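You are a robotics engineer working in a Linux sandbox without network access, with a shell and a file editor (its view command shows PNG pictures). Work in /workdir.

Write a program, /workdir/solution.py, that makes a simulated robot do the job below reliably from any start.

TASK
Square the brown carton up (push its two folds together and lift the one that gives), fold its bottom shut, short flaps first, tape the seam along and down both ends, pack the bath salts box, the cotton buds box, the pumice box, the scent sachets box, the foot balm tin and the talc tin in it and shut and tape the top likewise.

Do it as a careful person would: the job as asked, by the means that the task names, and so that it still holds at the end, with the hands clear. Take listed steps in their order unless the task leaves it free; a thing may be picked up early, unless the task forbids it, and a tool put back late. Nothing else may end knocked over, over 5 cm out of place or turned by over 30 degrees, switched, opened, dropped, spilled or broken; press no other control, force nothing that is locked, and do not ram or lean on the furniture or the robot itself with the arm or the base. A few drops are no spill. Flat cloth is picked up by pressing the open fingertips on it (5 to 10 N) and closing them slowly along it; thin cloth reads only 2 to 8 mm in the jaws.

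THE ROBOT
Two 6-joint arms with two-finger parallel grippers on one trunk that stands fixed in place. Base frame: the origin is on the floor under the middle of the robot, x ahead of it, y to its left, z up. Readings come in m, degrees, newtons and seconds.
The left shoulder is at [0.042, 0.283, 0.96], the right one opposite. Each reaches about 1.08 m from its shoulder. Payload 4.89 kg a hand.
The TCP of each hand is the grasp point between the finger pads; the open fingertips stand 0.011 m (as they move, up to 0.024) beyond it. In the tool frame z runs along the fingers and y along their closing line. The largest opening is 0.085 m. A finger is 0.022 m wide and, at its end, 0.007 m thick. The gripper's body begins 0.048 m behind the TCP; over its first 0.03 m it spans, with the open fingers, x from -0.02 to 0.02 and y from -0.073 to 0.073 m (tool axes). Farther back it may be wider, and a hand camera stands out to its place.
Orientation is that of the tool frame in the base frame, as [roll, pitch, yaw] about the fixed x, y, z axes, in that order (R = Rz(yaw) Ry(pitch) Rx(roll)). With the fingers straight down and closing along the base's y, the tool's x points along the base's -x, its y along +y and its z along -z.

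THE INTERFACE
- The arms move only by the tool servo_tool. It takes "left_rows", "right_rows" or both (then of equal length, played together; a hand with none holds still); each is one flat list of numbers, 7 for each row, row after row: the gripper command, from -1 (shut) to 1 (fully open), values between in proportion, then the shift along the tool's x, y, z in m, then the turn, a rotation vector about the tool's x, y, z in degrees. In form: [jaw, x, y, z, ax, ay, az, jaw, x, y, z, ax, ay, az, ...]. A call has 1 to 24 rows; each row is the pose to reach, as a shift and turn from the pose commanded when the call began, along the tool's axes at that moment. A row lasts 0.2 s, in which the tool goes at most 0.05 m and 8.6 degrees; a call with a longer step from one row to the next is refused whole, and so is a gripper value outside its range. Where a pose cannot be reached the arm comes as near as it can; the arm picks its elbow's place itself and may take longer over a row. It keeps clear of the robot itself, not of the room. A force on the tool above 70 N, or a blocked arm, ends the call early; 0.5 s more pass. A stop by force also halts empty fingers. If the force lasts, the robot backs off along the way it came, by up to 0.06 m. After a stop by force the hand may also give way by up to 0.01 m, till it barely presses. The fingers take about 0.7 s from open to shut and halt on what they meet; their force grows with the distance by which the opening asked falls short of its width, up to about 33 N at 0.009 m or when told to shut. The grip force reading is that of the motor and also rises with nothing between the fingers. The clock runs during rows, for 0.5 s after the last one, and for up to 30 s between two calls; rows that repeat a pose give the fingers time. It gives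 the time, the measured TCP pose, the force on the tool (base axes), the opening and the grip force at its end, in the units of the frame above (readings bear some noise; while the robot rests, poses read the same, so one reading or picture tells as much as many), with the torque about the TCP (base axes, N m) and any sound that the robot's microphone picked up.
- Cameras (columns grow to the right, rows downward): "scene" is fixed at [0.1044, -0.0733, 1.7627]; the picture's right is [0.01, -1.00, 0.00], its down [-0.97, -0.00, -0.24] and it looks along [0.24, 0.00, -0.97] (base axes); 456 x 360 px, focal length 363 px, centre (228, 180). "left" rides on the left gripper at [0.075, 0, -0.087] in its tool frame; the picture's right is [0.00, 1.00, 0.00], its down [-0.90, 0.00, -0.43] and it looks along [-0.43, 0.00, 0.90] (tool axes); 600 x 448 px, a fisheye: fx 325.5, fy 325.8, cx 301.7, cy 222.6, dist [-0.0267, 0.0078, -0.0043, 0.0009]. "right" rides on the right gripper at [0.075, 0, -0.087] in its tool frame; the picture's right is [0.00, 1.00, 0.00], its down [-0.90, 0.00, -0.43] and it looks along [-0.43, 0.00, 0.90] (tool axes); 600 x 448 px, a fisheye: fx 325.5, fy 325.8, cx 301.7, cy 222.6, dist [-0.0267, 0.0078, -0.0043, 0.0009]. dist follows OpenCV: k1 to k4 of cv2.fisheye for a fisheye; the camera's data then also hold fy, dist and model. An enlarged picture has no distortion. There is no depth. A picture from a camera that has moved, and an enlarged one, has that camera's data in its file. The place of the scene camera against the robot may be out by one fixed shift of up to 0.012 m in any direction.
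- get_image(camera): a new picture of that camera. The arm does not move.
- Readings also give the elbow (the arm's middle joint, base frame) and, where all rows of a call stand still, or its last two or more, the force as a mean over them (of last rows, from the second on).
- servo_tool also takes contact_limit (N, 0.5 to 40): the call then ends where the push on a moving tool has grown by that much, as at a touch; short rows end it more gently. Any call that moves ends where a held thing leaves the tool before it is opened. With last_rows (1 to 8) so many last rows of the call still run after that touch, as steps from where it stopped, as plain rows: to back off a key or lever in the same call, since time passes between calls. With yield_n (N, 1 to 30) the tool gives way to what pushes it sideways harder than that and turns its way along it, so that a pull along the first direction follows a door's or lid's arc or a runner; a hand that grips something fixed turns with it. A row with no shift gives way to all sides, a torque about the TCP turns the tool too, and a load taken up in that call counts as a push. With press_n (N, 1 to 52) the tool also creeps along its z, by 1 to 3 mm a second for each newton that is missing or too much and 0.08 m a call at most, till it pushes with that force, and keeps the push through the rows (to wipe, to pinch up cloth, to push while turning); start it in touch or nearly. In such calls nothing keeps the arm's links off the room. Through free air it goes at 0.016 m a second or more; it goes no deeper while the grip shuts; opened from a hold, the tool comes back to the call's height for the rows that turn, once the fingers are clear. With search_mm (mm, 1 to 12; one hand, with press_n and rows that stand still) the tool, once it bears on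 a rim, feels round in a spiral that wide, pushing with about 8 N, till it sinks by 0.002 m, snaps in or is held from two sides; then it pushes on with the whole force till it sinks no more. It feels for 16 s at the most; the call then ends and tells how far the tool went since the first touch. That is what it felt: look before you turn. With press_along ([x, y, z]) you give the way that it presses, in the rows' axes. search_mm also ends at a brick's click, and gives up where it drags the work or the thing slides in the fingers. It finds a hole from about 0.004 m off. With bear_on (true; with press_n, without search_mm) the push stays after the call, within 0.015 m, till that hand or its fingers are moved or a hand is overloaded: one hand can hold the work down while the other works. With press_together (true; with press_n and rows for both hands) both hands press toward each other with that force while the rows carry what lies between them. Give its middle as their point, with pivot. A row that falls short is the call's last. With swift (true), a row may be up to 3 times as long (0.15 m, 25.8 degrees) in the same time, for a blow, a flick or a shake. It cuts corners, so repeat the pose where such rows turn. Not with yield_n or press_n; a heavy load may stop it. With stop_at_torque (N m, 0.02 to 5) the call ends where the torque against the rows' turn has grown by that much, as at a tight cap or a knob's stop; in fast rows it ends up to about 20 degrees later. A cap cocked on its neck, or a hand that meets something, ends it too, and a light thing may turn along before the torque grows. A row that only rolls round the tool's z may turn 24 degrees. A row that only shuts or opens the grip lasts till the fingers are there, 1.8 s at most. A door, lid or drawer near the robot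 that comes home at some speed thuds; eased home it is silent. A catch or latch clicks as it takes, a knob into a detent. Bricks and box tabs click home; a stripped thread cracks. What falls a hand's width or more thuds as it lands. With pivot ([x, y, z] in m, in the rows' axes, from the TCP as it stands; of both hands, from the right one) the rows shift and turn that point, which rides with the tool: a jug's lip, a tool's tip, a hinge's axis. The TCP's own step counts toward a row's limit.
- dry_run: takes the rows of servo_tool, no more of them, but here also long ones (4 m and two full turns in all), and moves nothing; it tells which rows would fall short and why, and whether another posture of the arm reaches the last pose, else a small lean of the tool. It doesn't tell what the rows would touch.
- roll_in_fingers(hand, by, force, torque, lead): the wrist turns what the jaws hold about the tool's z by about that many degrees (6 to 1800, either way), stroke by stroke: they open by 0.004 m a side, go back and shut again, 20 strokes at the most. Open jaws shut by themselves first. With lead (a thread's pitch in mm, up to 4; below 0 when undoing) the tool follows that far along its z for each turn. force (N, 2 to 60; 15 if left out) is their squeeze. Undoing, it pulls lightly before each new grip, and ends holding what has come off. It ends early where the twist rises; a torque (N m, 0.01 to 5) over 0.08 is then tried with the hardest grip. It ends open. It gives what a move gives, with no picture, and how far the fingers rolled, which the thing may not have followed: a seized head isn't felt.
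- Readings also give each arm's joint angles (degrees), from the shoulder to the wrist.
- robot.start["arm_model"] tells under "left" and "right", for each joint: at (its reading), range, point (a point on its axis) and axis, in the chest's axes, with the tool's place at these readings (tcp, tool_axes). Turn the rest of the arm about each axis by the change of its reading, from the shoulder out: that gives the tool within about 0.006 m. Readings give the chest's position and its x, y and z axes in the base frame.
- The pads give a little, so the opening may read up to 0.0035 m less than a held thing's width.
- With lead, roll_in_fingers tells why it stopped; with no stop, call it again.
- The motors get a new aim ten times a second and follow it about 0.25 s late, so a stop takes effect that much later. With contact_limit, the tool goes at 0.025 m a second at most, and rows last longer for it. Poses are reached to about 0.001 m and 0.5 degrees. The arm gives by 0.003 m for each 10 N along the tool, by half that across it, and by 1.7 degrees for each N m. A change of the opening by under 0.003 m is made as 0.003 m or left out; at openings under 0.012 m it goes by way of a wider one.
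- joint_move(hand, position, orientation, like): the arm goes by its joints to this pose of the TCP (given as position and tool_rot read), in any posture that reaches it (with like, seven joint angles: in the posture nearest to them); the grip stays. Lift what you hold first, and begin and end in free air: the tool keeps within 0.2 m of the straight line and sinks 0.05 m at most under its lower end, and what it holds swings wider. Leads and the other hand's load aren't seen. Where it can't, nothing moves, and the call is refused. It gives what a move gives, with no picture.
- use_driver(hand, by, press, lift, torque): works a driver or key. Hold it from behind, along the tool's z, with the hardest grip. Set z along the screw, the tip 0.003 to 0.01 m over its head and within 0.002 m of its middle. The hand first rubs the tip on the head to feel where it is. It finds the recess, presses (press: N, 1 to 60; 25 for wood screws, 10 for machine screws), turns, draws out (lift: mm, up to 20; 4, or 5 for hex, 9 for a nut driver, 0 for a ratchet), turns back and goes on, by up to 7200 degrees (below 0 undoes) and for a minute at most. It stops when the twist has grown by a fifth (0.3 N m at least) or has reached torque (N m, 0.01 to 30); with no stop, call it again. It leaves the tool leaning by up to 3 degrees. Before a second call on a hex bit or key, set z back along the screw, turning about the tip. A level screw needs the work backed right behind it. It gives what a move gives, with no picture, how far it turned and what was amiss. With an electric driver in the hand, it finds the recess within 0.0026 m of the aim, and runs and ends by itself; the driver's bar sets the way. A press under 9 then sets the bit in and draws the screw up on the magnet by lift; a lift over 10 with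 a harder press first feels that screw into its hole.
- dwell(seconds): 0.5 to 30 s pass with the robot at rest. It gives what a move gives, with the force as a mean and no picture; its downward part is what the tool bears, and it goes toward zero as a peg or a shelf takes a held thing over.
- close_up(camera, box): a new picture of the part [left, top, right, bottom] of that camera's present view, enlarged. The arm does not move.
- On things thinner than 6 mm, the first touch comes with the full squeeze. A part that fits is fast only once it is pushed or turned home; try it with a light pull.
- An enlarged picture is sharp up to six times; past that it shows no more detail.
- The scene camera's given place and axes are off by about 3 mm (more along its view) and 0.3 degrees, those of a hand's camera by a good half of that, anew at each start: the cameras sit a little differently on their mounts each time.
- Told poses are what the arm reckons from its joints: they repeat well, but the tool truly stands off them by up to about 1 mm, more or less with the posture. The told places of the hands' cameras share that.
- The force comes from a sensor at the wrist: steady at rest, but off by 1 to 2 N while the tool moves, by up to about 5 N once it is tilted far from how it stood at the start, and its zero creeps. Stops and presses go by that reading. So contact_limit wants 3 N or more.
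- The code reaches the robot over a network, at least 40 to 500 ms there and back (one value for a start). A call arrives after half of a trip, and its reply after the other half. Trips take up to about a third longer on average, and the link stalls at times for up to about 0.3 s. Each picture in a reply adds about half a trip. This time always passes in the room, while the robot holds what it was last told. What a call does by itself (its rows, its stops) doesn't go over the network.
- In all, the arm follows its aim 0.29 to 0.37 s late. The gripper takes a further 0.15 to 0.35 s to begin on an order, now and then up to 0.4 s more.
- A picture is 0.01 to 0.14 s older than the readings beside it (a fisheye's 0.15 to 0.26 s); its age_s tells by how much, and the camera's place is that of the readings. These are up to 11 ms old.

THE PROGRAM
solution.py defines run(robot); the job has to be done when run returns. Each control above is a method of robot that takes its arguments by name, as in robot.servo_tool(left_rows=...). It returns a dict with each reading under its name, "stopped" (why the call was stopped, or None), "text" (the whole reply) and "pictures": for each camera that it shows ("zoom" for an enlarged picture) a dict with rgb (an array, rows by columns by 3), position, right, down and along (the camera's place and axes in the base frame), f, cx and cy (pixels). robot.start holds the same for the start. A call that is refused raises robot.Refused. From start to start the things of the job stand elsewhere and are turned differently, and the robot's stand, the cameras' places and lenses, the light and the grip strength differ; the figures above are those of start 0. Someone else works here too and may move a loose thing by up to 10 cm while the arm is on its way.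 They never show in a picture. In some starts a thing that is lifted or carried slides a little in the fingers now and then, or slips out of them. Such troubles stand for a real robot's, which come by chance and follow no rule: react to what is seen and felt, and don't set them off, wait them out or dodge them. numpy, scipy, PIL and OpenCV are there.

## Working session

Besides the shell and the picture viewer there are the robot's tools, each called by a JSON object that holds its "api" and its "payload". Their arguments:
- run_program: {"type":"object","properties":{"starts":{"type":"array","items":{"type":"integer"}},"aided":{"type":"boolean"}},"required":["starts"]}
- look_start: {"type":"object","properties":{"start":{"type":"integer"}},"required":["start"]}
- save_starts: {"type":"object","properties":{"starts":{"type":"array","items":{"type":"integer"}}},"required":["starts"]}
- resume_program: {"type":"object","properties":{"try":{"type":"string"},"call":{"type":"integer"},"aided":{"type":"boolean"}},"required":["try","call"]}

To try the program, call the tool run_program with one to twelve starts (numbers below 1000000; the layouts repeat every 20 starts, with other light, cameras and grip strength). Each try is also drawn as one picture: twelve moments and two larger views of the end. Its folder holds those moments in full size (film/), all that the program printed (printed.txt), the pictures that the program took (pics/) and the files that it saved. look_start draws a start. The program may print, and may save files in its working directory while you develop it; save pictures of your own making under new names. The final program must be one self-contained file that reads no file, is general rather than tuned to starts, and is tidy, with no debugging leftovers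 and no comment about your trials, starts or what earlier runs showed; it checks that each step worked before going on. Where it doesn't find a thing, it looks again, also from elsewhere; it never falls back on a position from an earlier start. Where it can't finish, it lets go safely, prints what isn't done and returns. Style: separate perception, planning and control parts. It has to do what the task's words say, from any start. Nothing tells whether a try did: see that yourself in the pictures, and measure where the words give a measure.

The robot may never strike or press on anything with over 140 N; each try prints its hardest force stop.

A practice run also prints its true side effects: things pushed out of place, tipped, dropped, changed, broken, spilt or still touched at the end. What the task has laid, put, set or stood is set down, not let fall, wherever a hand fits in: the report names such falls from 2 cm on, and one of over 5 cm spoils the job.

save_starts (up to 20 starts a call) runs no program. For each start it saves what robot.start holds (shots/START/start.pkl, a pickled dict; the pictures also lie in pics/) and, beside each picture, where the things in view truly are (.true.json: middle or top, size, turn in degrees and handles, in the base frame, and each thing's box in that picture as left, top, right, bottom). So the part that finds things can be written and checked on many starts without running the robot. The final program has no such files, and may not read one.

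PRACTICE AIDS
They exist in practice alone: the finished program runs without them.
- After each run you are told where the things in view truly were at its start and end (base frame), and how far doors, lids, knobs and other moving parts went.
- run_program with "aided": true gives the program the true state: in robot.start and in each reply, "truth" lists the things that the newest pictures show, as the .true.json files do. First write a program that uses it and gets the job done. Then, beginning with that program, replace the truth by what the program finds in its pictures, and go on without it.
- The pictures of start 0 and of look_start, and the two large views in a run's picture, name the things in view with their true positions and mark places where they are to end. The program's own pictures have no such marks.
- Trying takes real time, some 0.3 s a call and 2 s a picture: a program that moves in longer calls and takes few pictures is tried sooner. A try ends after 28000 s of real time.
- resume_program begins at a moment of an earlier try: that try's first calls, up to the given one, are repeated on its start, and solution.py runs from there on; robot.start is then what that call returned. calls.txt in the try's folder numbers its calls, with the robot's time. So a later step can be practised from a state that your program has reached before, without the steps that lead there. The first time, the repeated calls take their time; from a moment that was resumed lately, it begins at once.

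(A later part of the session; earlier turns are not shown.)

```bash
cd /workdir && grep -n "def take_gun" -A75 src/s8_job.py; grep -n "def lay_strip" -A90 src/s8_job.py
```

```text
595:    def take_gun(self):
596-        """Take the gun by its handle and note how it sits in the fingers."""
597-        rig, scene = self.rig, self.scene
598-        option = self.pick_option(scene.frames[GUN], gun_options(self.gun_grip, scene.frames[GUN]), GUN)
599-        self.approach(option, scene.frames[GUN])
600-        if not scene.confirm(GUN, "left"):
601-            raise Setback("the gun has moved")
602-        place = scene.frames[GUN]
603-        _, at, tip, lifted = (within(place, phase) for phase in option.phases)
604-        rig.play([{"left": moved(at[0]["left"], 0.03 * place[:3, 2])}], step=0.02)
605-        if rig.play(at, step=0.005, touch=8):
606-            raise Setback("something is in the way at the gun's handle")
607-        rig.grip("left", 0.0)
608-        view = View(rig.picture("left"))
609-        self.gauge = Gauge(view, rig.tool("left") @ self.gun_grip)
610-        if abs(rig.opening("left") - HANDLE_WIDTH) > 0.003 or self.gauge.slide(view)[0, 3] > MOVED:
611-            rig.grip("left", 0.055)
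612-            raise Setback("the handle is not well in the fingers")
613-        home = self.homes.setdefault(GUN, place)
614-        self.take_up(GUN, "left", option.load, lambda: self.put_gun_down(filter(upright, (home, place))))
615-        rig.play(tip)
616-        rig.play(lifted, step=0.015)
617-
618-    def gun_as_held(self):
619-        """The gun's frame in the hand, with any slide since it was taken."""
620-        return self.gun_grip @ self.gauge.slide(View(self.rig.picture("left")))
621-
622-    def put_gun_down(self, places):
623-        """Lay the gun at the first of some places that the arm has room for."""
624-        rig, scene = self.rig, self.scene
625-        ways = [(place, *choose(place, gun_options(grip, place), scene.boxes()))
626-                for grip, place in product((self.gun_as_held(), self.gun_grip), places)]
627-        place, option, _ = max(ways, key=lambda way: min(way[2], 0.001))
628-        _, _, tip, lifted = option.phases
629-        tip = within(place, [raised(row, 0.003) for row in tip[::-1]])
630-        self.approach(option._replace(phases=[lifted]), place)
631-        rig.play(tip[:1], step=0.015)
632-        rig.play(tip)
633-        self.put_down(0.055, 0.07)
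634-        scene.frames[GUN] = place
635-
636-    def hold_down(self, frame, key):
637-        """Bring the right hand down on the flaps and leave it pressing."""
638-        free = self.rig.force("right")
639-        if self.rig.play(within(frame, [{"right": key}]), step=0.012, touch=35):
640-            raise Setback("the flaps do not go down")
641-        self.rig.bear("right", HOLD_FORCE + free[2])
642-
643-    def lay_strip(self, frame, holder, brace):
644-        """One strip, from low on the first end wall over the seam and down the other end wall."""
645-        rig, scene = self.rig, self.scene
646-        self.approach(holder, frame)
647-        roller = Roller(rig, frame @ pose(ASIDE[self.misses % len(ASIDE)] * Y), self.gun_as_held())
648-        if np.greater(apart(self.gun_grip, roller.in_hand), (0.02, 9)).any():
649-            raise Setback("the gun has slid too far in the fingers")
650-        scene.confirm_carton()
651-        self.hold_down(frame, holder.style)
652-        roller.land(FIRST_WALL[0], START_FORCE * X)
653-        roller.press(FIRST_WALL, START_FORCE * X)
654-        roller.go(FIRST_CORNER)
655-        roller.land(EARLY_SEAM[0], -TOP_FORCE * Z)
656-        roller.press(EARLY_SEAM, -TOP_FORCE * Z)
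657-        rig.back_off("right", 0.06 * Z)
658-        ready, shut = moved(brace.style, 0.05 * Z), scene.carton.folded(90, 90)
659-        rig.travel({"right": inverse("right", frame @ ready.tool, brace.bends["right"])},
660-                   scene.boxes(CARTON) + [shut.box()], {"right": ready.opening})
661-        self.hold_down(frame, brace.style)
662-        roller.press(LATE_SEAM[:-1], -TOP_FORCE * Z)
663-        roller.refit()
664-        roller.press(LATE_SEAM[-1:], -TOP_FORCE * Z)
665-        roller.offset = roller.offset * X
666-        roller.go(SECOND_CORNER)
667-        roller.land(SECOND_WALL[0], -END_FORCE * X)
668-        roller.press(SECOND_WALL, -END_FORCE * X)
669-        roller.go(TEARING, touch=None)
670-        scene.expect(shut)
643:    def lay_strip(self, frame, holder, brace):
644-        """One strip, from low on the first end wall over the seam and down the other end wall."""
645-        rig, scene = self.rig, self.scene
646-        self.approach(holder, frame)
647-        roller = Roller(rig, frame @ pose(ASIDE[self.misses % len(ASIDE)] * Y), self.gun_as_held())
648-        if np.greater(apart(self.gun_grip, roller.in_hand), (0.02, 9)).any():
649-            raise Setback("the gun has slid too far in the fingers")
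650-        scene.confirm_carton()
651-        self.hold_down(frame, holder.style)
652-        roller.land(FIRST_WALL[0], START_FORCE * X)
653-        roller.press(FIRST_WALL, START_FORCE * X)
654-        roller.go(FIRST_CORNER)
655-        roller.land(EARLY_SEAM[0], -TOP_FORCE * Z)
656-        roller.press(EARLY_SEAM, -TOP_FORCE * Z)
657-        rig.back_off("right", 0.06 * Z)
658-        ready, shut = moved(brace.style, 0.05 * Z), scene.carton.folded(90, 90)
659-        rig.travel({"right": inverse("right", frame @ ready.tool, brace.bends["right"])},
660-                   scene.boxes(CARTON) + [shut.box()], {"right": ready.opening})
661-        self.hold_down(frame, brace.style)
662-        roller.press(LATE_SEAM[:-1], -TOP_FORCE * Z)
663-        roller.refit()
664-        roller.press(LATE_SEAM[-1:], -TOP_FORCE * Z)
665-        roller.offset = roller.offset * X
666-        roller.go(SECOND_CORNER)
667-        roller.land(SECOND_WALL[0], -END_FORCE * X)
668-        roller.press(SECOND_WALL, -END_FORCE * X)
669-        roller.go(TEARING, touch=None)
670-        scene.expect(shut)
671-        rig.back_off("right", 0.05 * Z)
672-
673-    def packing_plan(self, name):
674-        scene = self.scene
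675-        return plan_packing(name, scene.frames[name], scene.carton, self.packed, scene.boxes(CARTON, name))
676-
677-    def pack_one(self):
678-        """Pack the next good that the fingers have room to take."""
679-        rig, scene = self.rig, self.scene
680-        self.make_way([self.packing_step()])
681-        name = max(self.waiting(),
682-                   key=lambda name: (min(self.packing_plan(name)[2], 0.004), abs(slot(name, self.packed).side)))
683-        place, between = self.take_good(name), not slot(name, self.packed).side
684-        hand, = place.bends
685-        phases = self.approach(place, scene.carton.frame())
686-        ready, low, over, _ = (moved(row[hand], opening=rig.aim[hand].opening) for [row] in phases)
687-        scene.confirm_carton()
688-        for shift in np.outer((0, 0.006, -0.006), scene.carton.frame()[:3, 0]):
689-            rig.play([{hand: moved(ready, shift + (rig.aim[hand].tool - ready.tool)[2, 3] * Z)}], step=0.005)
690-            rig.play([{hand: moved(low, shift)}], step=0.005, touch=5)
691-            short = (rig.aim[hand].tool - low.tool)[2, 3]
692-            if short < 0.005:
693-                break
694-            rig.back_off(hand, HOVER * Z)
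695-        else:
696-            raise Setback(f"the {name} does not go down into the carton")
697-        rig.play([{hand: moved(over, shift * between + 3 * short * Z)}], step=0.003, touch=5)
698-        if not rig.holds(hand):
699-            raise Setback(f"the {name} has slipped out of the fingers")
700-        self.put_down(GOODS[name].size[1] + 0.008, (ready.tool - low.tool)[2, 3])
701-        self.packed.append(name)
702-
703-    def take_good(self, name):
704-        """Pick a good up; gives the option for placing it."""
705-        rig, scene, (_, width, height) = self.rig, self.scene, GOODS[name].size
706-        for _ in range(TRIES):
707-            pick, place, room = self.packing_plan(name)
708-            hand, = pick.bends
709-            if room > 0:
710-                self.approach(pick, scene.frames[name])
711-                if scene.confirm(name, hand):
712-                    break
713-            else:
714-                self.slide_free(name, [pick])
715-            self.set_right(name)
716-        else:
717-            raise Setback(f"the {name} does not stay where the fingers have room")
718-        home = scene.frames[name]
719-        ready, [at], _ = (within(home, phase) for phase in pick.phases)
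720-        rig.play(ready + [raised(at, height)], step=0.02)
721-        if rig.play([at], step=0.005, touch=6):
722-            raise Setback(f"something is in the way at the {name}")
723-        rig.grip(hand, width - 0.004)
724-        if not rig.holds(hand):
725-            rig.grip(hand, at[hand].opening)
726-            raise Setback(f"the {name} is not in the fingers")
727-
728-        def put_back():
729-            self.approach(pick, home)
730-            rig.play([{hand: moved(at[hand], HOVER * Z, rig.aim[hand].opening)}], step=0.005, touch=5)
731-            self.put_down(at[hand].opening, 0.07)
732-            scene.frames[name] = home
733-
```

```bash
cd /workdir && sed -n 1,330p src/s8_job.py
```

```text
# ======================================================================================
# Control: looking
# ======================================================================================

CARTON, TRIES = "carton", 3
MOVED = 0.014   # shift from which a thing counts as moved
WITHIN_REACH = pose((0.6, 0.1, BOARD_Z))        # the middle of the area that both arms can work in


class Scene:
    """What is known of the things, and the looking that keeps it up to date."""

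    def __init__(self, rig):
        self.rig, self.board, self.carton = rig, None, None
        self.doubts = []        # the states in which the carton was before moves whose outcome is not yet seen
        self.frames = {}        # of the rigid things that lie on the board
        self.places = {}        # where they lay at first
        self.casts = {}         # of the cameras' colours
        self.camera_error = 0 * Z       # of the scene camera's place

    def boxes(self, *without):
        """What the arms must keep off; till the board is found, that is all the space where the work may lie."""
        if self.board is None:
            return [Box(pose((0.8, 0, BOARD_Z)), np.array([0.6, 1.0, 0.28]))]
        boxes = [box for name, frame in self.frames.items() if name not in without for box in rigid_boxes(name, frame)]
        if self.carton and CARTON not in without:
            boxes += [carton.box() for carton in (self.carton, *self.doubts)]
        return behind(self.board, self.places.values()) + boxes

    def nearer_hand(self, frame):
        return "left" if (np.linalg.inv(self.board) @ frame)[1, 3] > 0 else "right"

    def expect(self, carton):
        self.carton, self.doubts = carton, self.doubts + [self.carton]

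    def view(self, camera):
        """A new picture, balanced once the board is known. A camera's first one gives its cast, on the bare board."""
        view = self.rig.view(camera)
        view.origin -= self.camera_error * (camera == "scene")
        if self.board is not None:
            if camera not in self.casts:
                bare, = self.sifted([view], None)
                bare.balance(self.board, (0, 0), 0.16)
                self.casts[camera] = bare.tint
            view.balance(self.board, self.casts[camera], 0.07)
        return view

    def look(self, targets, distance, used, facing=None):
        """Pictures of a point for each hand, from directions that are not yet in used."""
        goals = dict.fromkeys(HANDS, PARKED)
        for hand, target in targets.items():
            other = Arm(OTHER[hand], goals[OTHER[hand]][None], MOST_OPEN)
            face = facing[hand] if facing else Z
            joints = self.rig.joints(hand)
            goals[hand], sight = viewpoint(hand, joints, target, face, distance, used, self.boxes(), other)
            used.append(sight)
        self.rig.travel(goals, self.boxes(), dict.fromkeys(targets, MOST_OPEN))
        return [self.view(hand) for hand in targets]

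    def survey(self):
        """Find the board and everything on it."""
        self.board, self.frames, self.casts = None, {}, {}
        self.rig.play([{hand: moved(key, max(0.0, 1.12 - key.tool[2, 3]) * Z) for hand, key in self.rig.aim.items()}])
        self.rig.travel(dict.fromkeys(HANDS, PARKED), self.boxes())
        flat, self.board = self.overlook()
        self.frames[FLAT] = flat
        views = self.scan([])
        likely = around(self.board, acrosses=(-0.08, -0.04, 0, 0.04, 0.08))
        self.board = find_rigid(views, BOARD_FACES, DARK, likely).thing
        for name in RIGID:
            found = search(self.sifted(views, name), self.board, name)
            self.frames[name] = found.thing
            if found.support < CERTAIN:
                self.locate(name)
        self.places = dict(self.frames)
        error = flat[:3, 3] - self.frames[FLAT][:3, 3]
        self.camera_error = error * (np.linalg.norm(error) < 0.025)

    def overlook(self):
        """The rough frames of the flat carton and of the board, as seen from above or else by the hands."""
        halves, used = {hand: apply(WITHIN_REACH, [0.15 * SIDE[hand] * Y])[0] for hand in HANDS}, []
        for attempt in range(TRIES):
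            views = self.look(halves, 0.65, used) if attempt else [self.rig.view("scene")]
            flat = search_flat(views, WITHIN_REACH, (0.45, 0.65))
            board = find_board(views, flat.thing)
            if flat.support > SURE and board.support > SURE / 2:
                return flat.thing, board.thing
        raise Setback("the flat carton and its board are not to be seen")

    def scan(self, used):
        """Pictures of both halves of the board."""
        ends = {hand: apply(self.board, [0.27 * SIDE[hand] * Y])[0] for hand in HANDS}
        return self.look(ends, 0.42, used) + self.look(ends, 0.42, used)

    def inspect(self, name, frame, used):
        """Look closely for a rigid thing at a likely place. Gives the pictures, if it is found."""
        target = frame[:3, 3]
        if name == FLAT:
            views = self.look(dict.fromkeys(HANDS, target), 0.42, used)
        else:
            hand = self.nearer_hand(frame)
            views = self.look({hand: target}, 0.36, used) + self.look({hand: target}, 0.36, used)
        found = self.seek(name, views, True)
        if found.support < SURE:
            return None
        self.frames[name] = giving_fold_ahead(views, found.thing) if name == FLAT else found.thing
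        return views

    def locate(self, name):
        """Find a rigid thing where it was last seen, or else anywhere on the board."""
        used, lost = [], False
        for _ in range(TRIES + 1):
            likely = self.seek(name, self.scan(used), True).thing if lost else self.frames[name]
            views = self.inspect(name, likely, used[-2:])
            lost = not views
            if views and apart(likely, self.frames[name])[0] < 0.06:       # well within the pictures
                return self.review(views)
        raise Setback(f"the {name} is not to be seen")

    def sifted(self, views, name):
        """The pictures without the other things, which could hide this one or be taken for it."""
        if self.carton:     # the gun's handle may rise in front of it
            views = [view.without(self.carton.faces(), RED if name == GUN else None) for view in views]
        faces = [apply(frame, block) for other, frame in self.frames.items() if other != name
                 for block in RIGID[other].blocks]
        return [view.without(np.concatenate(faces)) for view in views] if faces and name != FLAT else views

    def near(self, name, views):
        """A rigid thing, fitted from where it is thought to be."""
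        frame = self.frames[name]
        return find_rigid(self.sifted(views, name), rigid_faces(name, frame), RIGID[name].colour, [frame])

    def seek(self, name, views, thorough=False):
        """A rigid thing, there or anywhere else."""
        last = self.frames[name] if thorough else None
        return best_of(self.near(name, views), search(self.sifted(views, name), self.board, name, last))

    def review(self, views):
        """Have a close look at any thing that seems in some pictures to have been moved."""
        for name in [name for name in self.frames if name != FLAT]:
            near = self.near(name, views)
            found = self.seek(name, views) if near.merit < 0 else near
            if found.support > CERTAIN and found.merit > 0.15 and apart(self.frames[name], found.thing)[0] > MOVED:
                self.inspect(name, found.thing, [])

    def take_stock(self, *without):
        """Look for the carton, and for each thing that is not seen in its place."""
        if self.carton:
            self.locate_carton()
        views = self.scan([])
        for name in [name for name in self.frames if name not in without]:
            if self.near(name, views).support < SURE:
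                with suppress(Setback):
                    self.locate(name)

    def confirm(self, name, camera):
        """Check that a thing still lies there; a hand that hovers over it refines its place."""
        found = self.near(name, [self.view(camera)])
        if found.support < SURE or apart(self.frames[name], found.thing)[0] > MOVED:
            return False
        if camera in HANDS:
            self.frames[name] = found.thing
        return True

    def locate_carton(self):
        """Find the opened carton, which is as expected or else still as it was before. Gives the pictures."""
        used = []
        for wide in (False, True, True):
            views = self.look(dict.fromkeys(HANDS, self.carton.frame()[:3, 3]), 0.42 + 0.06 * wide, used)
            found = best_of(*(find_carton(views, carton, wide) for carton in (self.carton, *self.doubts)), lead=0.7)
            if found.support > SURE:
                self.carton, self.doubts = found.thing, []
                self.review(views)
                return views
        raise Setback("the carton is not to be seen as it should be")

    def confirm_carton(self):
        """Check, with the hands about to touch it, that the carton still stands there and fits nowhere else better."""
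        views = [self.view(camera) for camera in ("scene", *HANDS)]
        found = best_of(find_carton(views, self.carton), find_carton(views, self.carton, True), lead=0.5)
        if found.support < SURE / 2 or apart(self.carton.frame(), found.thing.frame())[0] > MOVED:
            raise Setback("the carton has moved")

    def taped(self, views):
        """Whether the tape is seen on the seam and on both ends, in some pictures or in new ones."""
        mouth, used = self.carton.mouth(), []
        ends = {hand: -SIDE[hand] * mouth[:3, 0] for hand in HANDS}
        for _ in range(2):
            views = views + self.look({hand: mouth[:3, 3] + 0.07 * end for hand, end in ends.items()}, 0.34, used, ends)
            if min(tape_seen(views, self.carton)) > 0.9:
                return True
        return False


# ======================================================================================
# Control: the job
# ======================================================================================

CLASP_FORCE, HOLD_FORCE, START_FORCE, TOP_FORCE, END_FORCE = 15.0, 24.0, 5.5, 6.5, 5.0
DRAG_FORCE = {FLAT: 7.0, GUN: 15.0, **dict.fromkeys(GOODS, 5.0)}
ASIDE = (-0.002, -0.007, 0.003)     # the roller's aim beside the seam, strip by strip, as it tends to run off it
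AJAR = 48       # long flaps that were pressed shut and let go
FLAT_SKEW, USUAL_SKEW = 88, 22      # of the flat carton and of the opened one
MOST_SKEW = 34                      # that a clasp takes out
Held = namedtuple("Held", "name hand put_back")


class Job:
    def __init__(self, robot):
        self.rig = Rig(robot)
        self.scene = Scene(self.rig)
        self.gun_grip = self.gauge = self.held = None
        self.homes = {}         # where the gun belongs, till it is seen to be back there
        self.fallen = None      # what has slipped out of the fingers, till it is found and set right
        self.misses = 0         # strips that have failed to cover the seam in hand
        self.packed = []

    def run(self):
        scene = self.scene
        steps = [("find the things", self.survey),
                 ("square the carton up", self.square),
                 ("turn its bottom up", lambda: self.turn(180, self.closing_steps())),
                 ("fold the bottom's short flaps", self.fold_short_flaps),
                 ("fold the bottom's long flaps", self.fold_long_flaps),
                 ("tape the bottom", self.tape),
                 ("put the tape gun back", lambda: self.set_right(GUN)),
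                 ("turn the carton upright", lambda: self.turn(0, [self.packing_step()] + self.closing_steps())),
                 *[("pack the goods", self.pack_one)] * len(GOODS),
                 ("fold the top's short flaps", self.fold_short_flaps),
                 ("fold the top's long flaps", self.fold_long_flaps),
                 ("tape the top", self.tape),
                 ("put the tape gun back", lambda: self.set_right(GUN))]
        for index, (_, step) in enumerate(steps):
            trouble = self.attempt(step)
            if trouble:
                print(f"Stopped: {trouble}. Not done: " + "; ".join(dict(steps[index:])) + ".")
                print("Not packed: " + (", ".join(self.waiting()) or "nothing") + ".")
                break
        self.fallen = None
        self.attempt(lambda: self.rig.travel(dict.fromkeys(HANDS, PARKED), scene.boxes()))

    def attempt(self, step):
        """Do a step, getting clear and looking anew after each setback. Gives the last trouble, if it failed."""
        trouble = None
        for _ in range(TRIES + 1):
            try:
                self.empty_hands()
                if trouble and self.scene.places:
                    self.scene.take_stock(self.fallen)
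                if self.fallen:
                    self.set_right(self.fallen)
                return step()
            except (Setback, ValueError, self.rig.robot.Refused) as setback:
                trouble = str(setback)
                self.get_clear()
        return trouble

    def get_clear(self):
        """Take the hands off the work: first the one that holds something, while the other may keep the carton down."""
        rig = self.rig
        rig.settle(*HANDS)
        for hand in sorted(HANDS, key=lambda hand: rig.loads[hand] is None) * 3:
            balls = rig.arm(hand).balls[:, FROM_ELBOW]
            if min(box_gap(balls, self.scene.boxes()), level_room(balls)) < ENOUGH:
                shift = 0.08 * Z if rig.loads[hand] is not None else 0.05 * (Z - rig.tool(hand)[:3, 2])
                with suppress(Setback, rig.robot.Refused):
                    rig.back_off(hand, shift * rig.free_share(hand, shift))

    def empty_hands(self):
        """Put back what a hand holds; if it has slipped out, expect it under the hand."""
        held = self.held
        if held and self.rig.holds(held.hand):
            held.put_back()
        elif held:
            self.fallen = held.name
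            self.scene.frames[held.name] = pose((*self.rig.tool(held.hand)[:2, 3], BOARD_Z)) @ RIGID[held.name].rests[0]
            self.let_go(MOST_OPEN)

    def set_right(self, name):
        """Find a thing and bring it to lie as it should, the gun where it was taken from."""
        scene, self.fallen = self.scene, name
        for _ in range(2 * TRIES):
            scene.locate(name)
            frame = scene.frames[name]
            if upright(frame) and np.less(apart(self.homes.get(name, frame), frame), (0.03, 18)).all():
                self.fallen = None
                self.homes.pop(name, None)
                return
            if name == GUN and self.make_gun_room():
                self.take_gun()
                self.empty_hands()
            elif upright(frame):
                self.slide_free(GUN, gun_options(self.gun_grip, frame)[:4])
            else:
                self.tip_over(name, frame)
        raise Setback(f"the {name} does not come to lie as it should")

    def slide_free(self, name, options):
        """Slide a thing to where a hand has room to take it. A good on the table cannot get up onto the board."""
        scene, frame = self.scene, self.scene.frames[name]
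        boxes = scene.boxes(name)
        if frame[2, 3] < BOARD_Z - CARD:
            boxes.append(Box(scene.board, np.append(BOARD_HALF, 0.015)))
        self.drag(name, plan_slide(frame, np.concatenate(RIGID[name].blocks), options, scene.board, boxes)[0])

    def tip_over(self, name, frame):
        """Bring a thing that stands on edge back onto its underside."""
        rig, scene, home = self.rig, self.scene, self.homes.get(name)
        option, room = plan_tipping(name, frame, scene.nearer_hand(frame), scene.board, scene.boxes(name), home)
        if room <= 0:
            raise Setback(f"there is no room to lay the {name} down")
        _, beside, pinch, carry, tip, let_go, leave = self.approach(option, pose())
        if rig.play(beside, step=0.01, touch=6) or rig.play(pinch, rest=4) or rig.play(carry + tip, 0.01, touch=20):
            raise Setback(f"something is in the way at the {name}")
        rig.play(let_go, rest=3)
        rig.play(leave, step=0.01)

    # ---- Common moves

    def pick_option(self, frame, options, *handled, own=None):
        """The best option, given that the hands may come near the things that are handled."""
        option, room = choose(frame, options, self.scene.boxes(*handled), own)
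        if room <= 0:
            raise Setback("the arms have no room")
        return option

    def approach(self, option, frame):
        """Travel to an option's first row, with an idle hand out of the way. Gives its phases in the base frame."""
        openings = {hand: key.opening for hand, key in option.phases[0][0].items()}
        goals = {**dict.fromkeys(HANDS, PARKED), **first_joints(option, frame)}
```

```bash
cd /workdir && sed -n 330,595p src/s8_job.py; cat build.py
```

```text
        goals = {**dict.fromkeys(HANDS, PARKED), **first_joints(option, frame)}
        self.rig.travel(goals, self.scene.boxes(), openings, self.scene.board)
        return [within(frame, phase) for phase in option.phases]

    def come_beside(self, rows):
        if self.rig.play(rows, step=0.005, rest=2, touch=8):
            raise Setback("something is in the way beside the carton")
        self.scene.confirm_carton()

    def forces(self):
        return {hand: self.rig.force(hand) for hand in HANDS}

    def squeeze(self, free):
        """How hard the hands push toward each other, given what they read in free air."""
        inward = unit(self.rig.tool("right")[:3, 3] - self.rig.tool("left")[:3, 3])
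        return np.mean([SIDE[hand] * (free[hand] - self.rig.force(hand)) @ inward for hand in HANDS])

    def take_up(self, name, hand, load, put_back):
        del self.scene.frames[name]
        self.held = Held(name, hand, put_back)
        self.rig.loads[hand], self.rig.on_edge = load, name == GUN

    def let_go(self, opening):
        hand, self.held = self.held.hand, None
        self.rig.loads[hand], self.rig.on_edge = None, False
        self.rig.grip(hand, opening)

    def put_down(self, opening, rise):
        """Lower what is held till it is felt to stand, let go and rise."""
        rig, hand = self.rig, self.held.hand
        rig.play([{hand: moved(rig.aim[hand], -2 * HOVER * Z)}], step=0.002, touch=3.5)
        self.let_go(opening)
        rig.play([{hand: moved(rig.aim[hand], rise * Z)}], step=0.02)

    # ---- What the coming steps need

    def deepest_fold(self):
        """How far the short flaps can be bent in, so that they spring back no more than need be."""
        return 112 if self.packed else 142

    def closing_steps(self):
        boxes = self.scene.boxes(CARTON, *(GOODS if self.scene.carton.bottom[1] else ()))
        return [Step(MOUTH, [[short_flaps_option(0, self.deepest_fold())]], boxes),
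                Step(MOUTH, [LONG_FLAPS_OPTIONS], boxes),
                Step(MOUTH @ STROKE, taping_parts(self.gun_grip), boxes, self.gun_step().spaces)]

    def gun_places(self):
        return [self.scene.frames[GUN], *self.homes.values()]

    def gun_step(self):
        spaces = [box for place in self.gun_places() for box in gun_hand_spaces(place) + rigid_boxes(GUN, place)]
        return Step(pose(), [], [], spaces)

    def waiting(self):
        return [name for name in GOODS if name not in self.packed]

    def packing_step(self):
        waiting = self.waiting()
        elbow_room = [Box(box.frame, box.half + (0.08, 0.08, 0))
                      for name in waiting for box in rigid_boxes(name, self.scene.frames[name])]
        parts = [place_options(name, "right", self.packed + waiting[:index]) for index, name in enumerate(waiting)]
        return Step(pose(), parts, self.scene.boxes(CARTON), elbow_room)

    def turning_step(self, carton, sense):
        end = carton._replace(roll=carton.roll + sense)
        parts = [[carry_option(carton, end, {hand: style}) for style in clasp_styles(carton, sense, hand)]
                 for hand in HANDS]
        return Step(np.linalg.inv(carton.frame()), parts, self.scene.boxes(CARTON))

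    def make_way(self, steps):
        """Shift the carton if the first of the coming steps lacks room where it stands."""
        carton, scene = self.scene.carton, self.scene
        room = step_room([carton], steps[0])[0]
        if room < ENOUGH:
            least = max(0.0, room + 0.003)
            _, place, styles = plan_carry(carton, carton, steps, scene.board, scene.boxes(CARTON), least)
            if place:
                self.carry(place, styles)

    # ---- The steps

    def survey(self):
        self.scene.survey()
        self.fit_gun_grip(FLAT)

    def square(self):
        """Slide the flat carton to where both hands fit beside it, and open it."""
        scene = self.scene
        if scene.carton:
            return
        for attempt in range(TRIES + 1):
            scene.locate(FLAT)
            flat = scene.frames[FLAT]
            option = squaring_option(self.fold_hands(flat))
            shift, _ = plan_slide(flat, FLAT_FACES, [option], scene.board, scene.boxes(FLAT))
            roomy = choose(flat, [option], scene.boxes(FLAT))[1] >= ENOUGH
            if roomy or attempt == TRIES or np.abs(shift).max() < 0.005:
                break
            self.drag(FLAT, shift)
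        _, beside, *phases = self.approach(self.pick_option(flat, [option], FLAT), flat)
        if self.rig.play(beside, step=0.005, rest=2, touch=6) or not scene.confirm(FLAT, "scene"):
            raise Setback("the flat carton has moved")
        self.bend_up(flat, *phases)

    def square_again(self):
        """Bend up a carton that lies far out of square, or first make room for that."""
        rig, scene = self.rig, self.scene
        flat, opened = scene.carton.flat(), 90 - scene.carton.skew
        option = squaring_option(self.fold_hands(flat), opened)
        if choose(flat, [option], scene.boxes(CARTON))[1] > 0:
            _, beside, *phases = self.approach(option, flat)
            self.come_beside(beside)
            return self.bend_up(flat, *phases)
        option = self.pick_option(flat, [shoving_option(self.fold_hands(flat)[0], opened)], CARTON)
        _, beside, push, leave = self.approach(option, flat)
        self.come_beside(beside)
        rig.play(push, step=0.006, touch=8)
        rig.play(leave)
        scene.locate_carton()

    def fold_hands(self, flat):
        """The hand at the fold that gives, and the other."""
        return HANDS if (np.linalg.inv(self.scene.board) @ flat)[1, 0] > 0 else HANDS[::-1]

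    def bend_up(self, flat, push, lift, lower, leave):
        """Push the folds together and lift the one that gives."""
        rig, scene, free = self.rig, self.scene, self.forces()
        rig.play(push, step=0.005, rest=2)
        if not scene.carton and self.squeeze(free) < 3:
            raise Setback("the folds are not between the hands")
        roll = -90 * int(SIDE[self.fold_hands(flat)[0]])
        scene.frames.pop(FLAT, None)
        scene.carton = scene.carton or Carton.lying(flat, roll, FLAT_SKEW)
        scene.expect(Carton.lying(flat, roll, USUAL_SKEW))
        rig.play(lift + lower)
        rig.play(leave, step=0.012)
        scene.locate_carton()

    def drag(self, name, shift):
        """Press on a thing and slide it over the board."""
        rig, frame = self.rig, self.scene.frames[name]
        option = self.pick_option(frame, drag_options(name, shift), name)
        _, [touch], _, _ = self.approach(option, frame)
        hand, = option.bends
        free = rig.force(hand)
        rig.play([raised(touch, 0.008)], step=0.015)
        if not rig.play([raised(touch, -0.008)], step=0.002, touch=4):
            raise Setback(f"the {name} is not felt")
        rig.bear(hand, DRAG_FORCE[name] + free[2])
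        rig.play([{hand: moved(rig.aim[hand], frame[:3, :3] @ shift)}], step=0.006, rest=1)
        self.scene.frames[name] = frame @ pose(shift)
        rig.back_off(hand, 0.04 * Z)

    def turn(self, roll, steps):
        """Roll the carton about its seam, a quarter at a time, toward a place that suits the coming steps."""
        scene = self.scene
        for _ in range(5):
            carton = scene.carton
            missing = (roll - carton.roll) % 360
            if not missing:
                return
            if carton.skew > MOST_SKEW:
                self.square_again()
                continue
            senses, plans = {90: (90,), 180: (90, -90), 270: (-90,)}[missing], []
            for sense in senses:
                end = carton._replace(roll=carton.roll + sense)
                coming = [self.turning_step(end, sense)] if missing == 180 else steps
                plans.append(plan_carry(carton, end, coming, scene.board, scene.boxes(CARTON)))
            _, place, styles = max(plans, key=lambda plan: plan[0])
            if place:
                self.carry(place, styles)
            else:
                self.make_way([self.turning_step(carton, senses[0])])
        raise Setback("there is no room to turn the carton, or it does not stay turned")

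    def carry(self, end, styles):
        """Clasp the carton by its end walls and set it down as end stands."""
        rig, scene, start = self.rig, self.scene, self.scene.carton
        count = int(max(abs(end.roll - start.roll) / 5, *np.divide(apart(start.frame(), end.frame()), (0.012, 4)))) + 1
        self.come_beside(self.approach(carry_option(start, end, styles), pose())[1])
        free, squeeze = self.forces(), 0.002
        for _ in range(7):
            _, _, hold, carry, lower, let_go, leave = carry_option(start, end, styles, squeeze, count).phases
            rig.play(hold, step=0.005, rest=2)
            missing = CLASP_FORCE - self.squeeze(free)
            if abs(missing) < 3:
                break
            squeeze += 0.0002 * missing
        else:
            raise Setback("the carton is not between the hands")
        scene.expect(end)
        rig.play(carry)
        rig.play(lower, step=0.002)
        rig.play(let_go, step=0.006)
        rig.play(leave)
        scene.locate_carton()

    def fold_short_flaps(self):
        rig, scene = self.rig, self.scene
        self.make_way(self.closing_steps())
        carton, deepest = scene.carton, self.deepest_fold()
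        option = short_flaps_option(-carton.skew if carton.roll % 360 else carton.skew, deepest)
        _, beside, fold, leave = self.approach(self.pick_option(carton.mouth(), [option], CARTON), carton.mouth())
        self.come_beside(beside)
        if rig.play(fold, touch=30):
            raise Setback("the short flaps jam")
        scene.expect(carton.folded(deepest * SPRING_BACK, 0)._replace(skew=0))
        rig.play(leave)
        scene.locate_carton()
        if not scene.carton.upper()[0]:
            raise Setback("the short flaps stand up again")

    def fold_long_flaps(self):
        rig, scene = self.rig, self.scene
        self.make_way(self.closing_steps()[1:])
        carton = scene.carton
        option = self.pick_option(carton.mouth(), LONG_FLAPS_OPTIONS, CARTON, own=solid(MOUTH))
        _, keep, pinch, fold, cross, push, let_go, press, _ = self.approach(option, carton.mouth())
        scene.confirm_carton()
        if rig.play(keep, step=0.012, touch=35):
            raise Setback("the short flaps do not go down")
        rig.play(pinch, rest=4)
        jammed = rig.play(fold, step=0.01, touch=30) or rig.play(cross, step=0.02, rest=2)
        keeper, = press[0]
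        free = rig.force(keeper)
        if (jammed or rig.play(push, step=0.01, touch=30) or rig.play(let_go, step=0.02)
                or rig.play(press, step=0.01, touch=35)):
            raise Setback("the long flaps jam")
        rig.bear(keeper, HOLD_FORCE + free[2])
        scene.expect(carton.folded(85, AJAR))
        rig.back_off(keeper, 0.08 * Z)
        scene.locate_carton()
        if not scene.carton.upper()[1]:
            raise Setback("the long flaps stand up again")

    def tape(self):
        """Lay a strip over the upper seam and see that it covers it; if not, the step's next try lays another."""
        scene = self.scene
        if scene.carton.upper()[1] < 90:
            self.set_right(GUN)
            self.fit_gun_grip(CARTON)
            self.make_way(self.closing_steps()[2:])
            frame = scene.carton.mouth() @ STROKE
            _, holders, braces = taping_parts(self.gun_grip)
            holder, brace = (self.pick_option(frame, options, CARTON, GUN, own=solid(MOUTH))
                             for options in (holders, braces))
            self.take_gun()
            self.lay_strip(frame, holder, brace)
            self.empty_hands()
        views = scene.locate_carton()
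        if scene.carton.upper()[1] < 90 or not scene.taped(views):
            scene.carton, self.misses = scene.carton.folded(85, AJAR), self.misses + 1
            raise Setback("the tape does not cover the seam and both ends")
        self.misses = 0

    def fit_gun_grip(self, *without):
        self.gun_grip, room = plan_gun_grip(self.gun_places(), self.scene.boxes(GUN, *without))
        return room

    def make_gun_room(self):
        """Shift the carton if it is in the way; tells whether the hand can now take the gun."""
        self.make_way([self.gun_step()])
        return self.fit_gun_grip() > 0

    def take_gun(self):
#!/usr/bin/env python3
"""build.py final | build.py [from=RUN:STEP,RUN:STEP] [last=N] [halt=0/1] [extra=file]"""
import sys,glob,base64,pickle,py_compile
src=''.join(open(f).read() for f in sorted(glob.glob('src/s[1-8]_*.py')))
if sys.argv[1:]!=['final']:
    a=dict(x.split('=') for x in sys.argv[1:]); states=[(0,0,None)]
    for f in a['from'].split(',') if 'from' in a else []:
        run,first=f.split(':'); d,=glob.glob('runs/%03d_*'%int(run)) if '_' not in run else ['runs/'+run]
        raw=open(f'{d}/state{first}.pkl','rb').read(); call=pickle.loads(raw)[-1]
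        t=[float(l.split()[1]) for l in open(d+'/calls.txt') if l.split()[0]==str(call)][0]
        states.append((t,int(first),base64.b64encode(raw).decode())); print('resume',d,'call',call)
    src+='\nLAST, HALT, STATES = %s, %s, %r\n'%(a.get('last',99),a.get('halt',0),states)+open('dev/wrap.py').read()
    if 'extra' in a: src+=open(a['extra']).read()
open('solution.py','w').write(src); py_compile.compile('solution.py')
```

```bash
cd /workdir && grep -n "def gun_options" -B3 -A30 src/s6_plan.py src/s5_moves.py | cut -c1-150; grep -n "class Gauge" -A45 src/s3_see.py; cat runs/077_start132/printed.txt; sed -n 108,140p runs/077_start132/calls.txt | cut -c1-170
```

```text
src/s5_moves.py-235-    return [Box(middle, np.array([0.085, 0.072, 0.13])) for middle in [frame @ pose(GUN_GRIP + (-0.03, 0, 0.1))] + over]
src/s5_moves.py-236-
src/s5_moves.py-237-
src/s5_moves.py:238:def gun_options(in_hand, frame):
src/s5_moves.py-239-    """For a gun that rests in a frame, given in that frame: ready, at the handle, tipped, lifted.
src/s5_moves.py-240-
src/s5_moves.py-241-    The pads cannot hold the gun level by its handle, so it is tipped on its rim before it leaves the board.
src/s5_moves.py-242-    """
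src/s5_moves.py-243-    def row(opening, height=0.0, share=0.0, yaw=0, back=0.0):
src/s5_moves.py-244-        tipped = placed(*(GUN_GRIP - share * back * X), share * yaw) @ turned(X, -share * GUN_TIP) @ pose(-GUN_GRIP)
src/s5_moves.py-245-        height += max(0.0, -GUN_LEVEL - apply(tipped, [GUN_RIM])[0, 2])
src/s5_moves.py-246-        return {"left": Key(pose(height * Z) @ tipped @ np.linalg.inv(in_hand), opening)}
src/s5_moves.py-247-
src/s5_moves.py-248-    if upright(frame):
src/s5_moves.py-249-        ways = ((0, 0), (25, 0), (25, 0.06), (50, 0), (50, 0.06), (25, 0.11), (50, 0.09), (70, 0.06), (50, 0.15),
src/s5_moves.py-250-                (-40, 0), (100, 0), (-80, 0))
src/s5_moves.py-251-        ends = [[[row(0.0, 0.0, share, *way) for share in np.linspace(0, 1, 16)], [row(0.0, 0.07, 1, *way)]]
src/s5_moves.py-252-                for way in ways]
src/s5_moves.py-253-    else:
src/s5_moves.py-254-        ends = [[[row(0.0)], [{"left": moved(row(0.0)["left"], 0.07 * frame[2, :3])}]]]
src/s5_moves.py-255-    return [Option([[row(0.055, 0.07)], [row(0.055)], *end], {"left": bend}, None, carried(in_hand, GUN_BALLS))
src/s5_moves.py-256-            for bend in (1, -1) for end in ends]
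src/s5_moves.py-257-
src/s5_moves.py-258-
src/s5_moves.py-259-def gun_axes(slope):
src/s5_moves.py-260-    """slope is the angle by which the gun points below the direction of the stroke."""
src/s5_moves.py-261-    return np.column_stack([X * cos(slope) - Z * sin(slope), -X * sin(slope) - Z * cos(slope), Y])
src/s5_moves.py-262-
src/s5_moves.py-263-
src/s5_moves.py-264-def rolling(in_hand, along, height, slope, push=0 * Z):
src/s5_moves.py-265-    """The left hand with the gun's roller at a place on the seam's plane, pushing with a force."""
src/s5_moves.py-266-    gun = pose(X * along + Z * height, gun_axes(slope)) @ pose(-GUN_ROLLER)
src/s5_moves.py-267-    return {"left": Key(pose(gun_give(slope) @ push) @ gun @ np.linalg.inv(in_hand), 0.0)}
src/s5_moves.py-268-
277:class Gauge:
278-    """Tells from the left hand's pictures of its handle how the held gun has slid since the first of them."""
279-
280-    PLACES = np.array([-0.045, -0.06, -0.075, -0.09])      # where the handle's width is read, from the grip
281-    TOP = GUN_GRIP + 0.013 * Z     # below the rounding of its edges
282-
283-    def __init__(self, view, gun):
284-        self.gun = np.linalg.inv(pose(view.origin, view.axes)) @ gun
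285-        self.first = self.readings(view, 0.025, 0.02)
286-
287-    def colours(self, view, points):
288-        return np.moveaxis(view.colours(apply(pose(view.origin, view.axes) @ self.gun, self.TOP + points)), -1, 0)
289-
290-    def border(self, view, start, across, steps, inside, weights=1.0):
291-        """How far from start a measure of colour drops most."""
292-        lines = start + steps[:, None] * across + np.linspace(-0.007, 0.007, 15)[:, None, None] * np.cross(Z, across)
293-        signal = inside(*self.colours(view, lines))
294-        drop = np.maximum(np.nan_to_num(signal[:, :-16] - signal[:, 16:]), 0).mean(0) * weights
295-        return np.average(steps[8:-8], weights=np.maximum(drop, 1e-3) ** 6)
296-
297-    def readings(self, view, likely, spread):
298-        """Where the handle seems to end, and how near to the camera it seems at some places."""
299-        along, across = np.arange(0.008, 0.04, 0.00005), np.arange(0.006, 0.016, 0.00005)
300-        end = self.border(view, 0 * X, X, along, lambda r, g, b: 0.8 * np.log(b + 6) - np.log(g + 6),
301-                          1 / (1 + ((along[8:-8] - likely) / spread) ** 2))
302-        widths = [sum(self.border(view, x * X, side, across, lambda r, g, b: np.maximum(r - 1.15 * g, 0))
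303-                      for side in (Y, -Y)) for x in self.PLACES]
304-        return np.append(end, np.log(widths) * (np.linalg.inv(self.gun)[2, 3] - 0.008))
305-
306-    def slide(self, view):
307-        """The likeliest slide and turn of the gun between the pads."""
308-        strip = np.arange(-0.02, -0.09, -0.001)[:, None] * X + np.outer((-0.005, 0, 0.005), Y)[:, None]
309-        red, green, _ = self.colours(view, strip)
310-        gone = 0.001 * (red < 1.3 * green + 3).all(0).sum()
311-        if gone > 0.008:
312-            return pose((0.02 + gone) * X)
313-        change = self.readings(view, self.first[0], 0.007) - self.first
314-        effects = np.vstack([(1, 1.3, 0.03), [(0, 1, place) for place in self.PLACES], np.eye(3)])
315-        spreads = np.array([0.001] + [0.002] * len(self.PLACES) + [max(0.0015, abs(change[0]) - 0.003), 0.0015, 0.08])
316-        along, rise, slope = np.linalg.lstsq(effects / spreads[:, None], np.append(change, (0, 0, 0)) / spreads,
317-                                             rcond=None)[0]
318-        slope *= slope ** 2 / (slope ** 2 + 0.04 ** 2)      # a slight turn is mostly a trick of the light
319-        return pose(GUN_GRIP + (along, 0, rise)) @ turned(Y, -np.degrees(slope)) @ pose(-GUN_GRIP)
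320-
321-
322-def tape_seen(views, carton):
Stopped: the talc tin is not to be seen. Not done: pack the goods; fold the top's short flaps; fold the top's long flaps; tape the top; put the tape gun back.
Not packed: talc tin.
108 301.3 s servo_tool
109 301.5 s get_image
110 303.0 s servo_tool
111 305.3 s servo_tool
112 307.5 s servo_tool
113 307.6 s get_image
114 311.8 s servo_tool
115 313.9 s servo_tool
116 326.1 s servo_tool
117 330.4 s servo_tool
118 330.5 s get_image
119 330.7 s get_image
120 342.6 s servo_tool
121 345.2 s servo_tool
122 348.8 s servo_tool
123 348.9 s get_image
124 349.1 s get_image
125 354.3 s servo_tool
126 355.9 s servo_tool
127 359.6 s servo_tool
128 359.7 s get_image
129 359.9 s get_image
130 364.3 s servo_tool
131 364.5 s get_image
132 364.7 s get_image
133 372.7 s servo_tool
134 372.9 s get_image
135 373.1 s get_image
136 380.0 s servo_tool
137 382.9 s servo_tool
138 387.9 s servo_tool
139 388.1 s get_image
140 388.4 s get_image
```

```bash
cd /workdir && cat tmp/ed.py; cat dev/wrap.py; ls runs/080_start132 runs/080_start132/pics | head -40; cat runs/080_start132/printed.txt; cat runs/079_start132/printed.txt runs/078_start132/printed.txt
```

```text
def sub(p,a,b,n=1):
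    s=open(p).read(); assert s.count(a)>=1,(p,a); open(p,'w').write(s.replace(a,b) if n==0 else s.replace(a,b,n))
def cut(p,a,b,new):
    s=open(p).read(); i=s.index(a); j=s.index(b,i); open(p,'w').write(s[:i]+new+s[j:])
S1,S2,S3,S4,S5,S6,S7,S8=['/workdir/src/'+f for f in 's1_geom.py s2_things.py s3_see.py s4_arm.py s5_moves.py s6_plan.py s7_rig.py s8_job.py'.split()]


# ---- development wrapper
import pickle, base64, sys, time, traceback, json
np.set_printoptions(precision=1, suppress=True, linewidth=200)
_log = open("log.txt", "w")
_job = None
def log(*a):
    _log.write("%d %.0f " % (Spy.calls, Spy.time) + " ".join(str(x) for x in a) + "\n"); _log.flush()
def mm(v): return np.round(np.asarray(v) * 1e3, 1)
class Spy:
    calls, time, truth, last = 0, 0, {}, None
    def __init__(s, robot): s.robot, s.start, s.Refused = robot, robot.start, robot.Refused
    def __getattr__(s, name):
        def call(**kw):
            r = getattr(s.robot, name)(**kw); Spy.calls += 1; Spy.time = r.get("time_s", Spy.time); Spy.last = r
            for t in r.get("truth") or []: Spy.truth[t["name"]] = dict(t, call=Spy.calls)
            for l in r["text"].split("\n"):
                if not l.startswith(("left_", "right_", "time_s", "chest", "left joints", "right joints", "stops so far", "taken", "hardest press", "heard: rip")) or "snap" in l: log("  MSG", l[:230])
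            return r
        return call
def caller():
    return "/".join(f.name for f in traceback.extract_stack()[:-2] if f.name not in ("_run_module_as_main", "_run_code", "run", "attempt", "<lambda>", "<module>", "_attempt", "_w", "<genexpr>"))[-45:]
_play = Rig.play
def play(self, rows, step=ROW_SHIFT, rest=0, touch=None):
    try: return _play(self, rows, step, rest, touch)
    finally:
        c = caller()
        if "follow" not in c:
            log(c, *["%s z%.0f e%.1f F%s T%s o%.1f g%.0f" % (h[0], self.tool(h)[2, 3] * 1e3, apart(self.tool(h), self.aim[h].tool)[0] * 1e3, self.force(h), np.round(np.array(self.reading[h + "_wrist_torque"]) * 10, 1), self.opening(h) * 1e3, self.reading[h + "_grasp_force"]) for h in HANDS if any(h in r for r in rows)])
Rig.play = play
_bear = Rig.bear
def bear(self, h, force):
    _bear(self, h, force); log(caller(), "bear z%.0f F%s T%s" % (self.tool(h)[2, 3] * 1e3, self.force(h), np.round(np.array(self.reading[h + "_wrist_torque"]) * 10, 1)))
Rig.bear = bear
_follow = Rig.follow
def follow(self, path, openings):
    ok = _follow(self, path, openings)
    cross = [h for i, h in enumerate(HANDS) if path[:, i, 4].min() * path[:, i, 4].max() < 0]
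    if not ok: log("  joints", np.array([self.joints(h) for h in HANDS]).ravel())
    if cross or not ok: log("  route", "ok" if ok else "OFF", "crossing", cross, np.array([self.joints(h) for h in HANDS]).ravel() - path[-1].ravel())
    return ok
Rig.follow = follow
_view = Rig.picture
def view(self, camera):
    v = _view(self, camera); sc = _job.scene; board = sc.board
    pickle.dump(dict(picture=Spy.last["pictures"][camera], balls=np.concatenate([self.arm(h).balls[0] for h in HANDS]), board=board, truth=Spy.last.get("truth"), who=caller(),
                     carton=tuple(sc.carton) if sc.carton else None, frames=dict(sc.frames), packed=list(_job.packed)), open("v%04d.pkl" % Spy.calls, "wb"))
    return v
Rig.picture = view
def true_carton():
    T = {k: v for k, v in Spy.truth.items() if v["call"] >= Spy.calls - 1}; g = lambda n: np.array(T["brown carton" + n]["centre"]) if "brown carton" + n in T else None
    s = ""
    for a, b in ((" left wall", " right wall"), ("", " back wall")):
        if g(a) is not None and g(b) is not None: d = g(a) - g(b); s += " c%s dir %.1f" % (mm((g(a) + g(b)) / 2), np.degrees(np.arctan2(d[1], d[0])))
    return s + " " + " ".join("%s=%.0f" % ("".join({"back": "k", "bottom": "B"}.get(w, w[0]) for w in k.split()[2:]), v["now"]) for k, v in sorted(T.items()) if "now" in v and k.startswith("brown"))
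def described(name, frame):
    t = Spy.truth.get("red tape gun" if name == GUN else name)
    s = "%s %s %.1f" % (name, mm(frame[:2, 3]), yaw_of(frame))
    return s + (" err %s %.1f" % (mm(frame[:2, 3] - t["centre"][:2]), (yaw_of(frame) - t["yaw"] + 90) % 180 - 90) if t else "")
def spy_on(name, say):
    inner = globals()[name]
    def _w(*a, **k):
        t0 = time.process_time(); r = inner(*a, **k); s = say(r, *a)
        if s: log(name, s, "(%.1fs)" % (time.process_time() - t0))
        return r
    globals()[name] = _w
spy_on("find_carton", lambda r, v, c, *a: "sup %.2f merit %.2f %s yaw %.1f skew %.1f roll %d %s %s moved %s | %s" % (r.support, r.merit, mm(r.thing[:2]), r.thing.yaw, r.thing.skew, c.roll, np.int32(c.top), np.int32(c.bottom), mm(np.subtract(r.thing[:2], c[:2])), true_carton()))
spy_on("search", lambda r, v, b, n, *a: "sup %.2f merit %.2f up %.2f %s" % (r.support, r.merit, r.thing[2, 2], described(n, r.thing)))
spy_on("plan_carry", lambda r, *a: "None" if not r[1] else "%.0f %s %.0f roll %d %s" % (r[0] * 1e3, mm(r[1][:2]), r[1].yaw, r[1].roll, np.int32(list(r[2].values())).tolist()))
spy_on("plan_packing", lambda r, n, *a: "take_good" in caller() and "%s %s room %.0f lean %.0f" % (n, list(r[0].bends), r[2] * 1e3, np.degrees(np.arcsin(-r[0].style.tool[0, 2]))))
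_slide = Gauge.slide
def slide(self, view):
    r = _slide(self, view); t = Spy.truth.get("red tape gun"); s = ""
    if t and t["call"] >= Spy.calls - 1:
        c, h = apply(np.linalg.inv(_job.rig.tool("left") @ _job.gun_grip), [t["centre"], t["handles"][0]]); s = "true du %.1f dw %.1f" % (c[0] * 1e3, 1e3 * (c[2] + (c[2] - h[2]) * 1.5))
    a, b = apply(r, [GUN_GRIP, GUN_ROLLER]) - [GUN_GRIP, GUN_ROLLER]
    log("gauge du %.1f dw %.1f %s" % (a[0] * 1e3, b[2] * 1e3, s))
    return r
Gauge.slide = slide
spy_on("tape_seen", lambda r, *a: str(np.round(r, 2).tolist()))
_near = Scene.near
def near(self, name, views):
    r = _near(self, name, views)
    if "review" not in caller(): log("near sup %.2f" % r.support, described(name, r.thing))
    return r
Scene.near = near
_review = Scene.review
def review(self, views):
    old = dict(self.frames); _review(self, views)
    for n, f in self.frames.items():
        if f is not old[n]: log("REVIEW moved by", mm(f[:2, 3] - old[n][:2, 3]), described(n, f))
Scene.review = review
_clear = Job.get_clear
def get_clear(self):
    log("SETBACK", traceback.format_exc().splitlines()[-1], [f.name for f in traceback.extract_tb(sys.exc_info()[2])][1:])
    if HALT: raise SystemExit
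    _clear(self)
Job.get_clear = get_clear
_attempt = Job.attempt
def attempt(self, step, n=[-1]):
    n[0] += 1; sc = self.scene
    _, FIRST, STATE = min(STATES, key=lambda s: abs(s[0] - self.rig.robot.start["time_s"]))
    if n[0] < FIRST: return None
    if n[0] == FIRST and STATE:
        sc.board, sc.frames, c, _, g, self.packed, Spy.calls = pickle.loads(base64.b64decode(STATE))
        sc.camera_error = g[1] * np.ones(3) * (np.ndim(g[1]) > 0)
        sc.carton = Carton(*c) if c else None; sc.places = dict(sc.frames)
        self.gun_grip = g[0]; self.homes = g[2] if isinstance(g[2], dict) else {} if g[2] is None else {GUN: g[2]}
        if len(g) > 3: sc.places = g[3]
        if sc.carton: sc.locate_carton()
    if self.gun_grip is not None: pickle.dump((sc.board, sc.frames, tuple(sc.carton) if sc.carton else None, None, (self.gun_grip, sc.camera_error, self.homes, sc.places), self.packed, Spy.calls), open("state%d.pkl" % n[0], "wb"))
    log("=== STEP", n[0])
    if n[0] > LAST: raise SystemExit
    return _attempt(self, step)
Job.attempt = attempt
def run(robot):
    global _job
    _job = Job(Spy(robot))
    try: _job.run()
    except SystemExit: log("halted")
    except Exception: log(traceback.format_exc()); raise
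def _spy_roller(name):
    inner = getattr(Roller, name)
    def _w(self, *a):
        try: return inner(self, *a)
        finally: log("  ROLLER", name, "offset", mm(self.offset))
    setattr(Roller, name, _w)
for _n in ("land", "press", "refit"): _spy_roller(_n)
runs/080_start132:
calls.txt
film
film.png
log.txt
pics
printed.txt
solution.py

runs/080_start132/pics:
142_left.json
142_left.png
143_left.json
143_left.png
145_left.json
145_left.png
147_left.json
147_left.png
153_left.json
153_left.png
158_left.json
158_left.png
160_left.json
160_left.png
166_left.json
166_left.png
171_left.json
171_left.png
174_left.json
174_left.png
179_left.json
179_left.png
185_left.json
185_left.png
187_left.json
187_left.png
192_left.json
192_left.png
198_left.json
198_left.png
```

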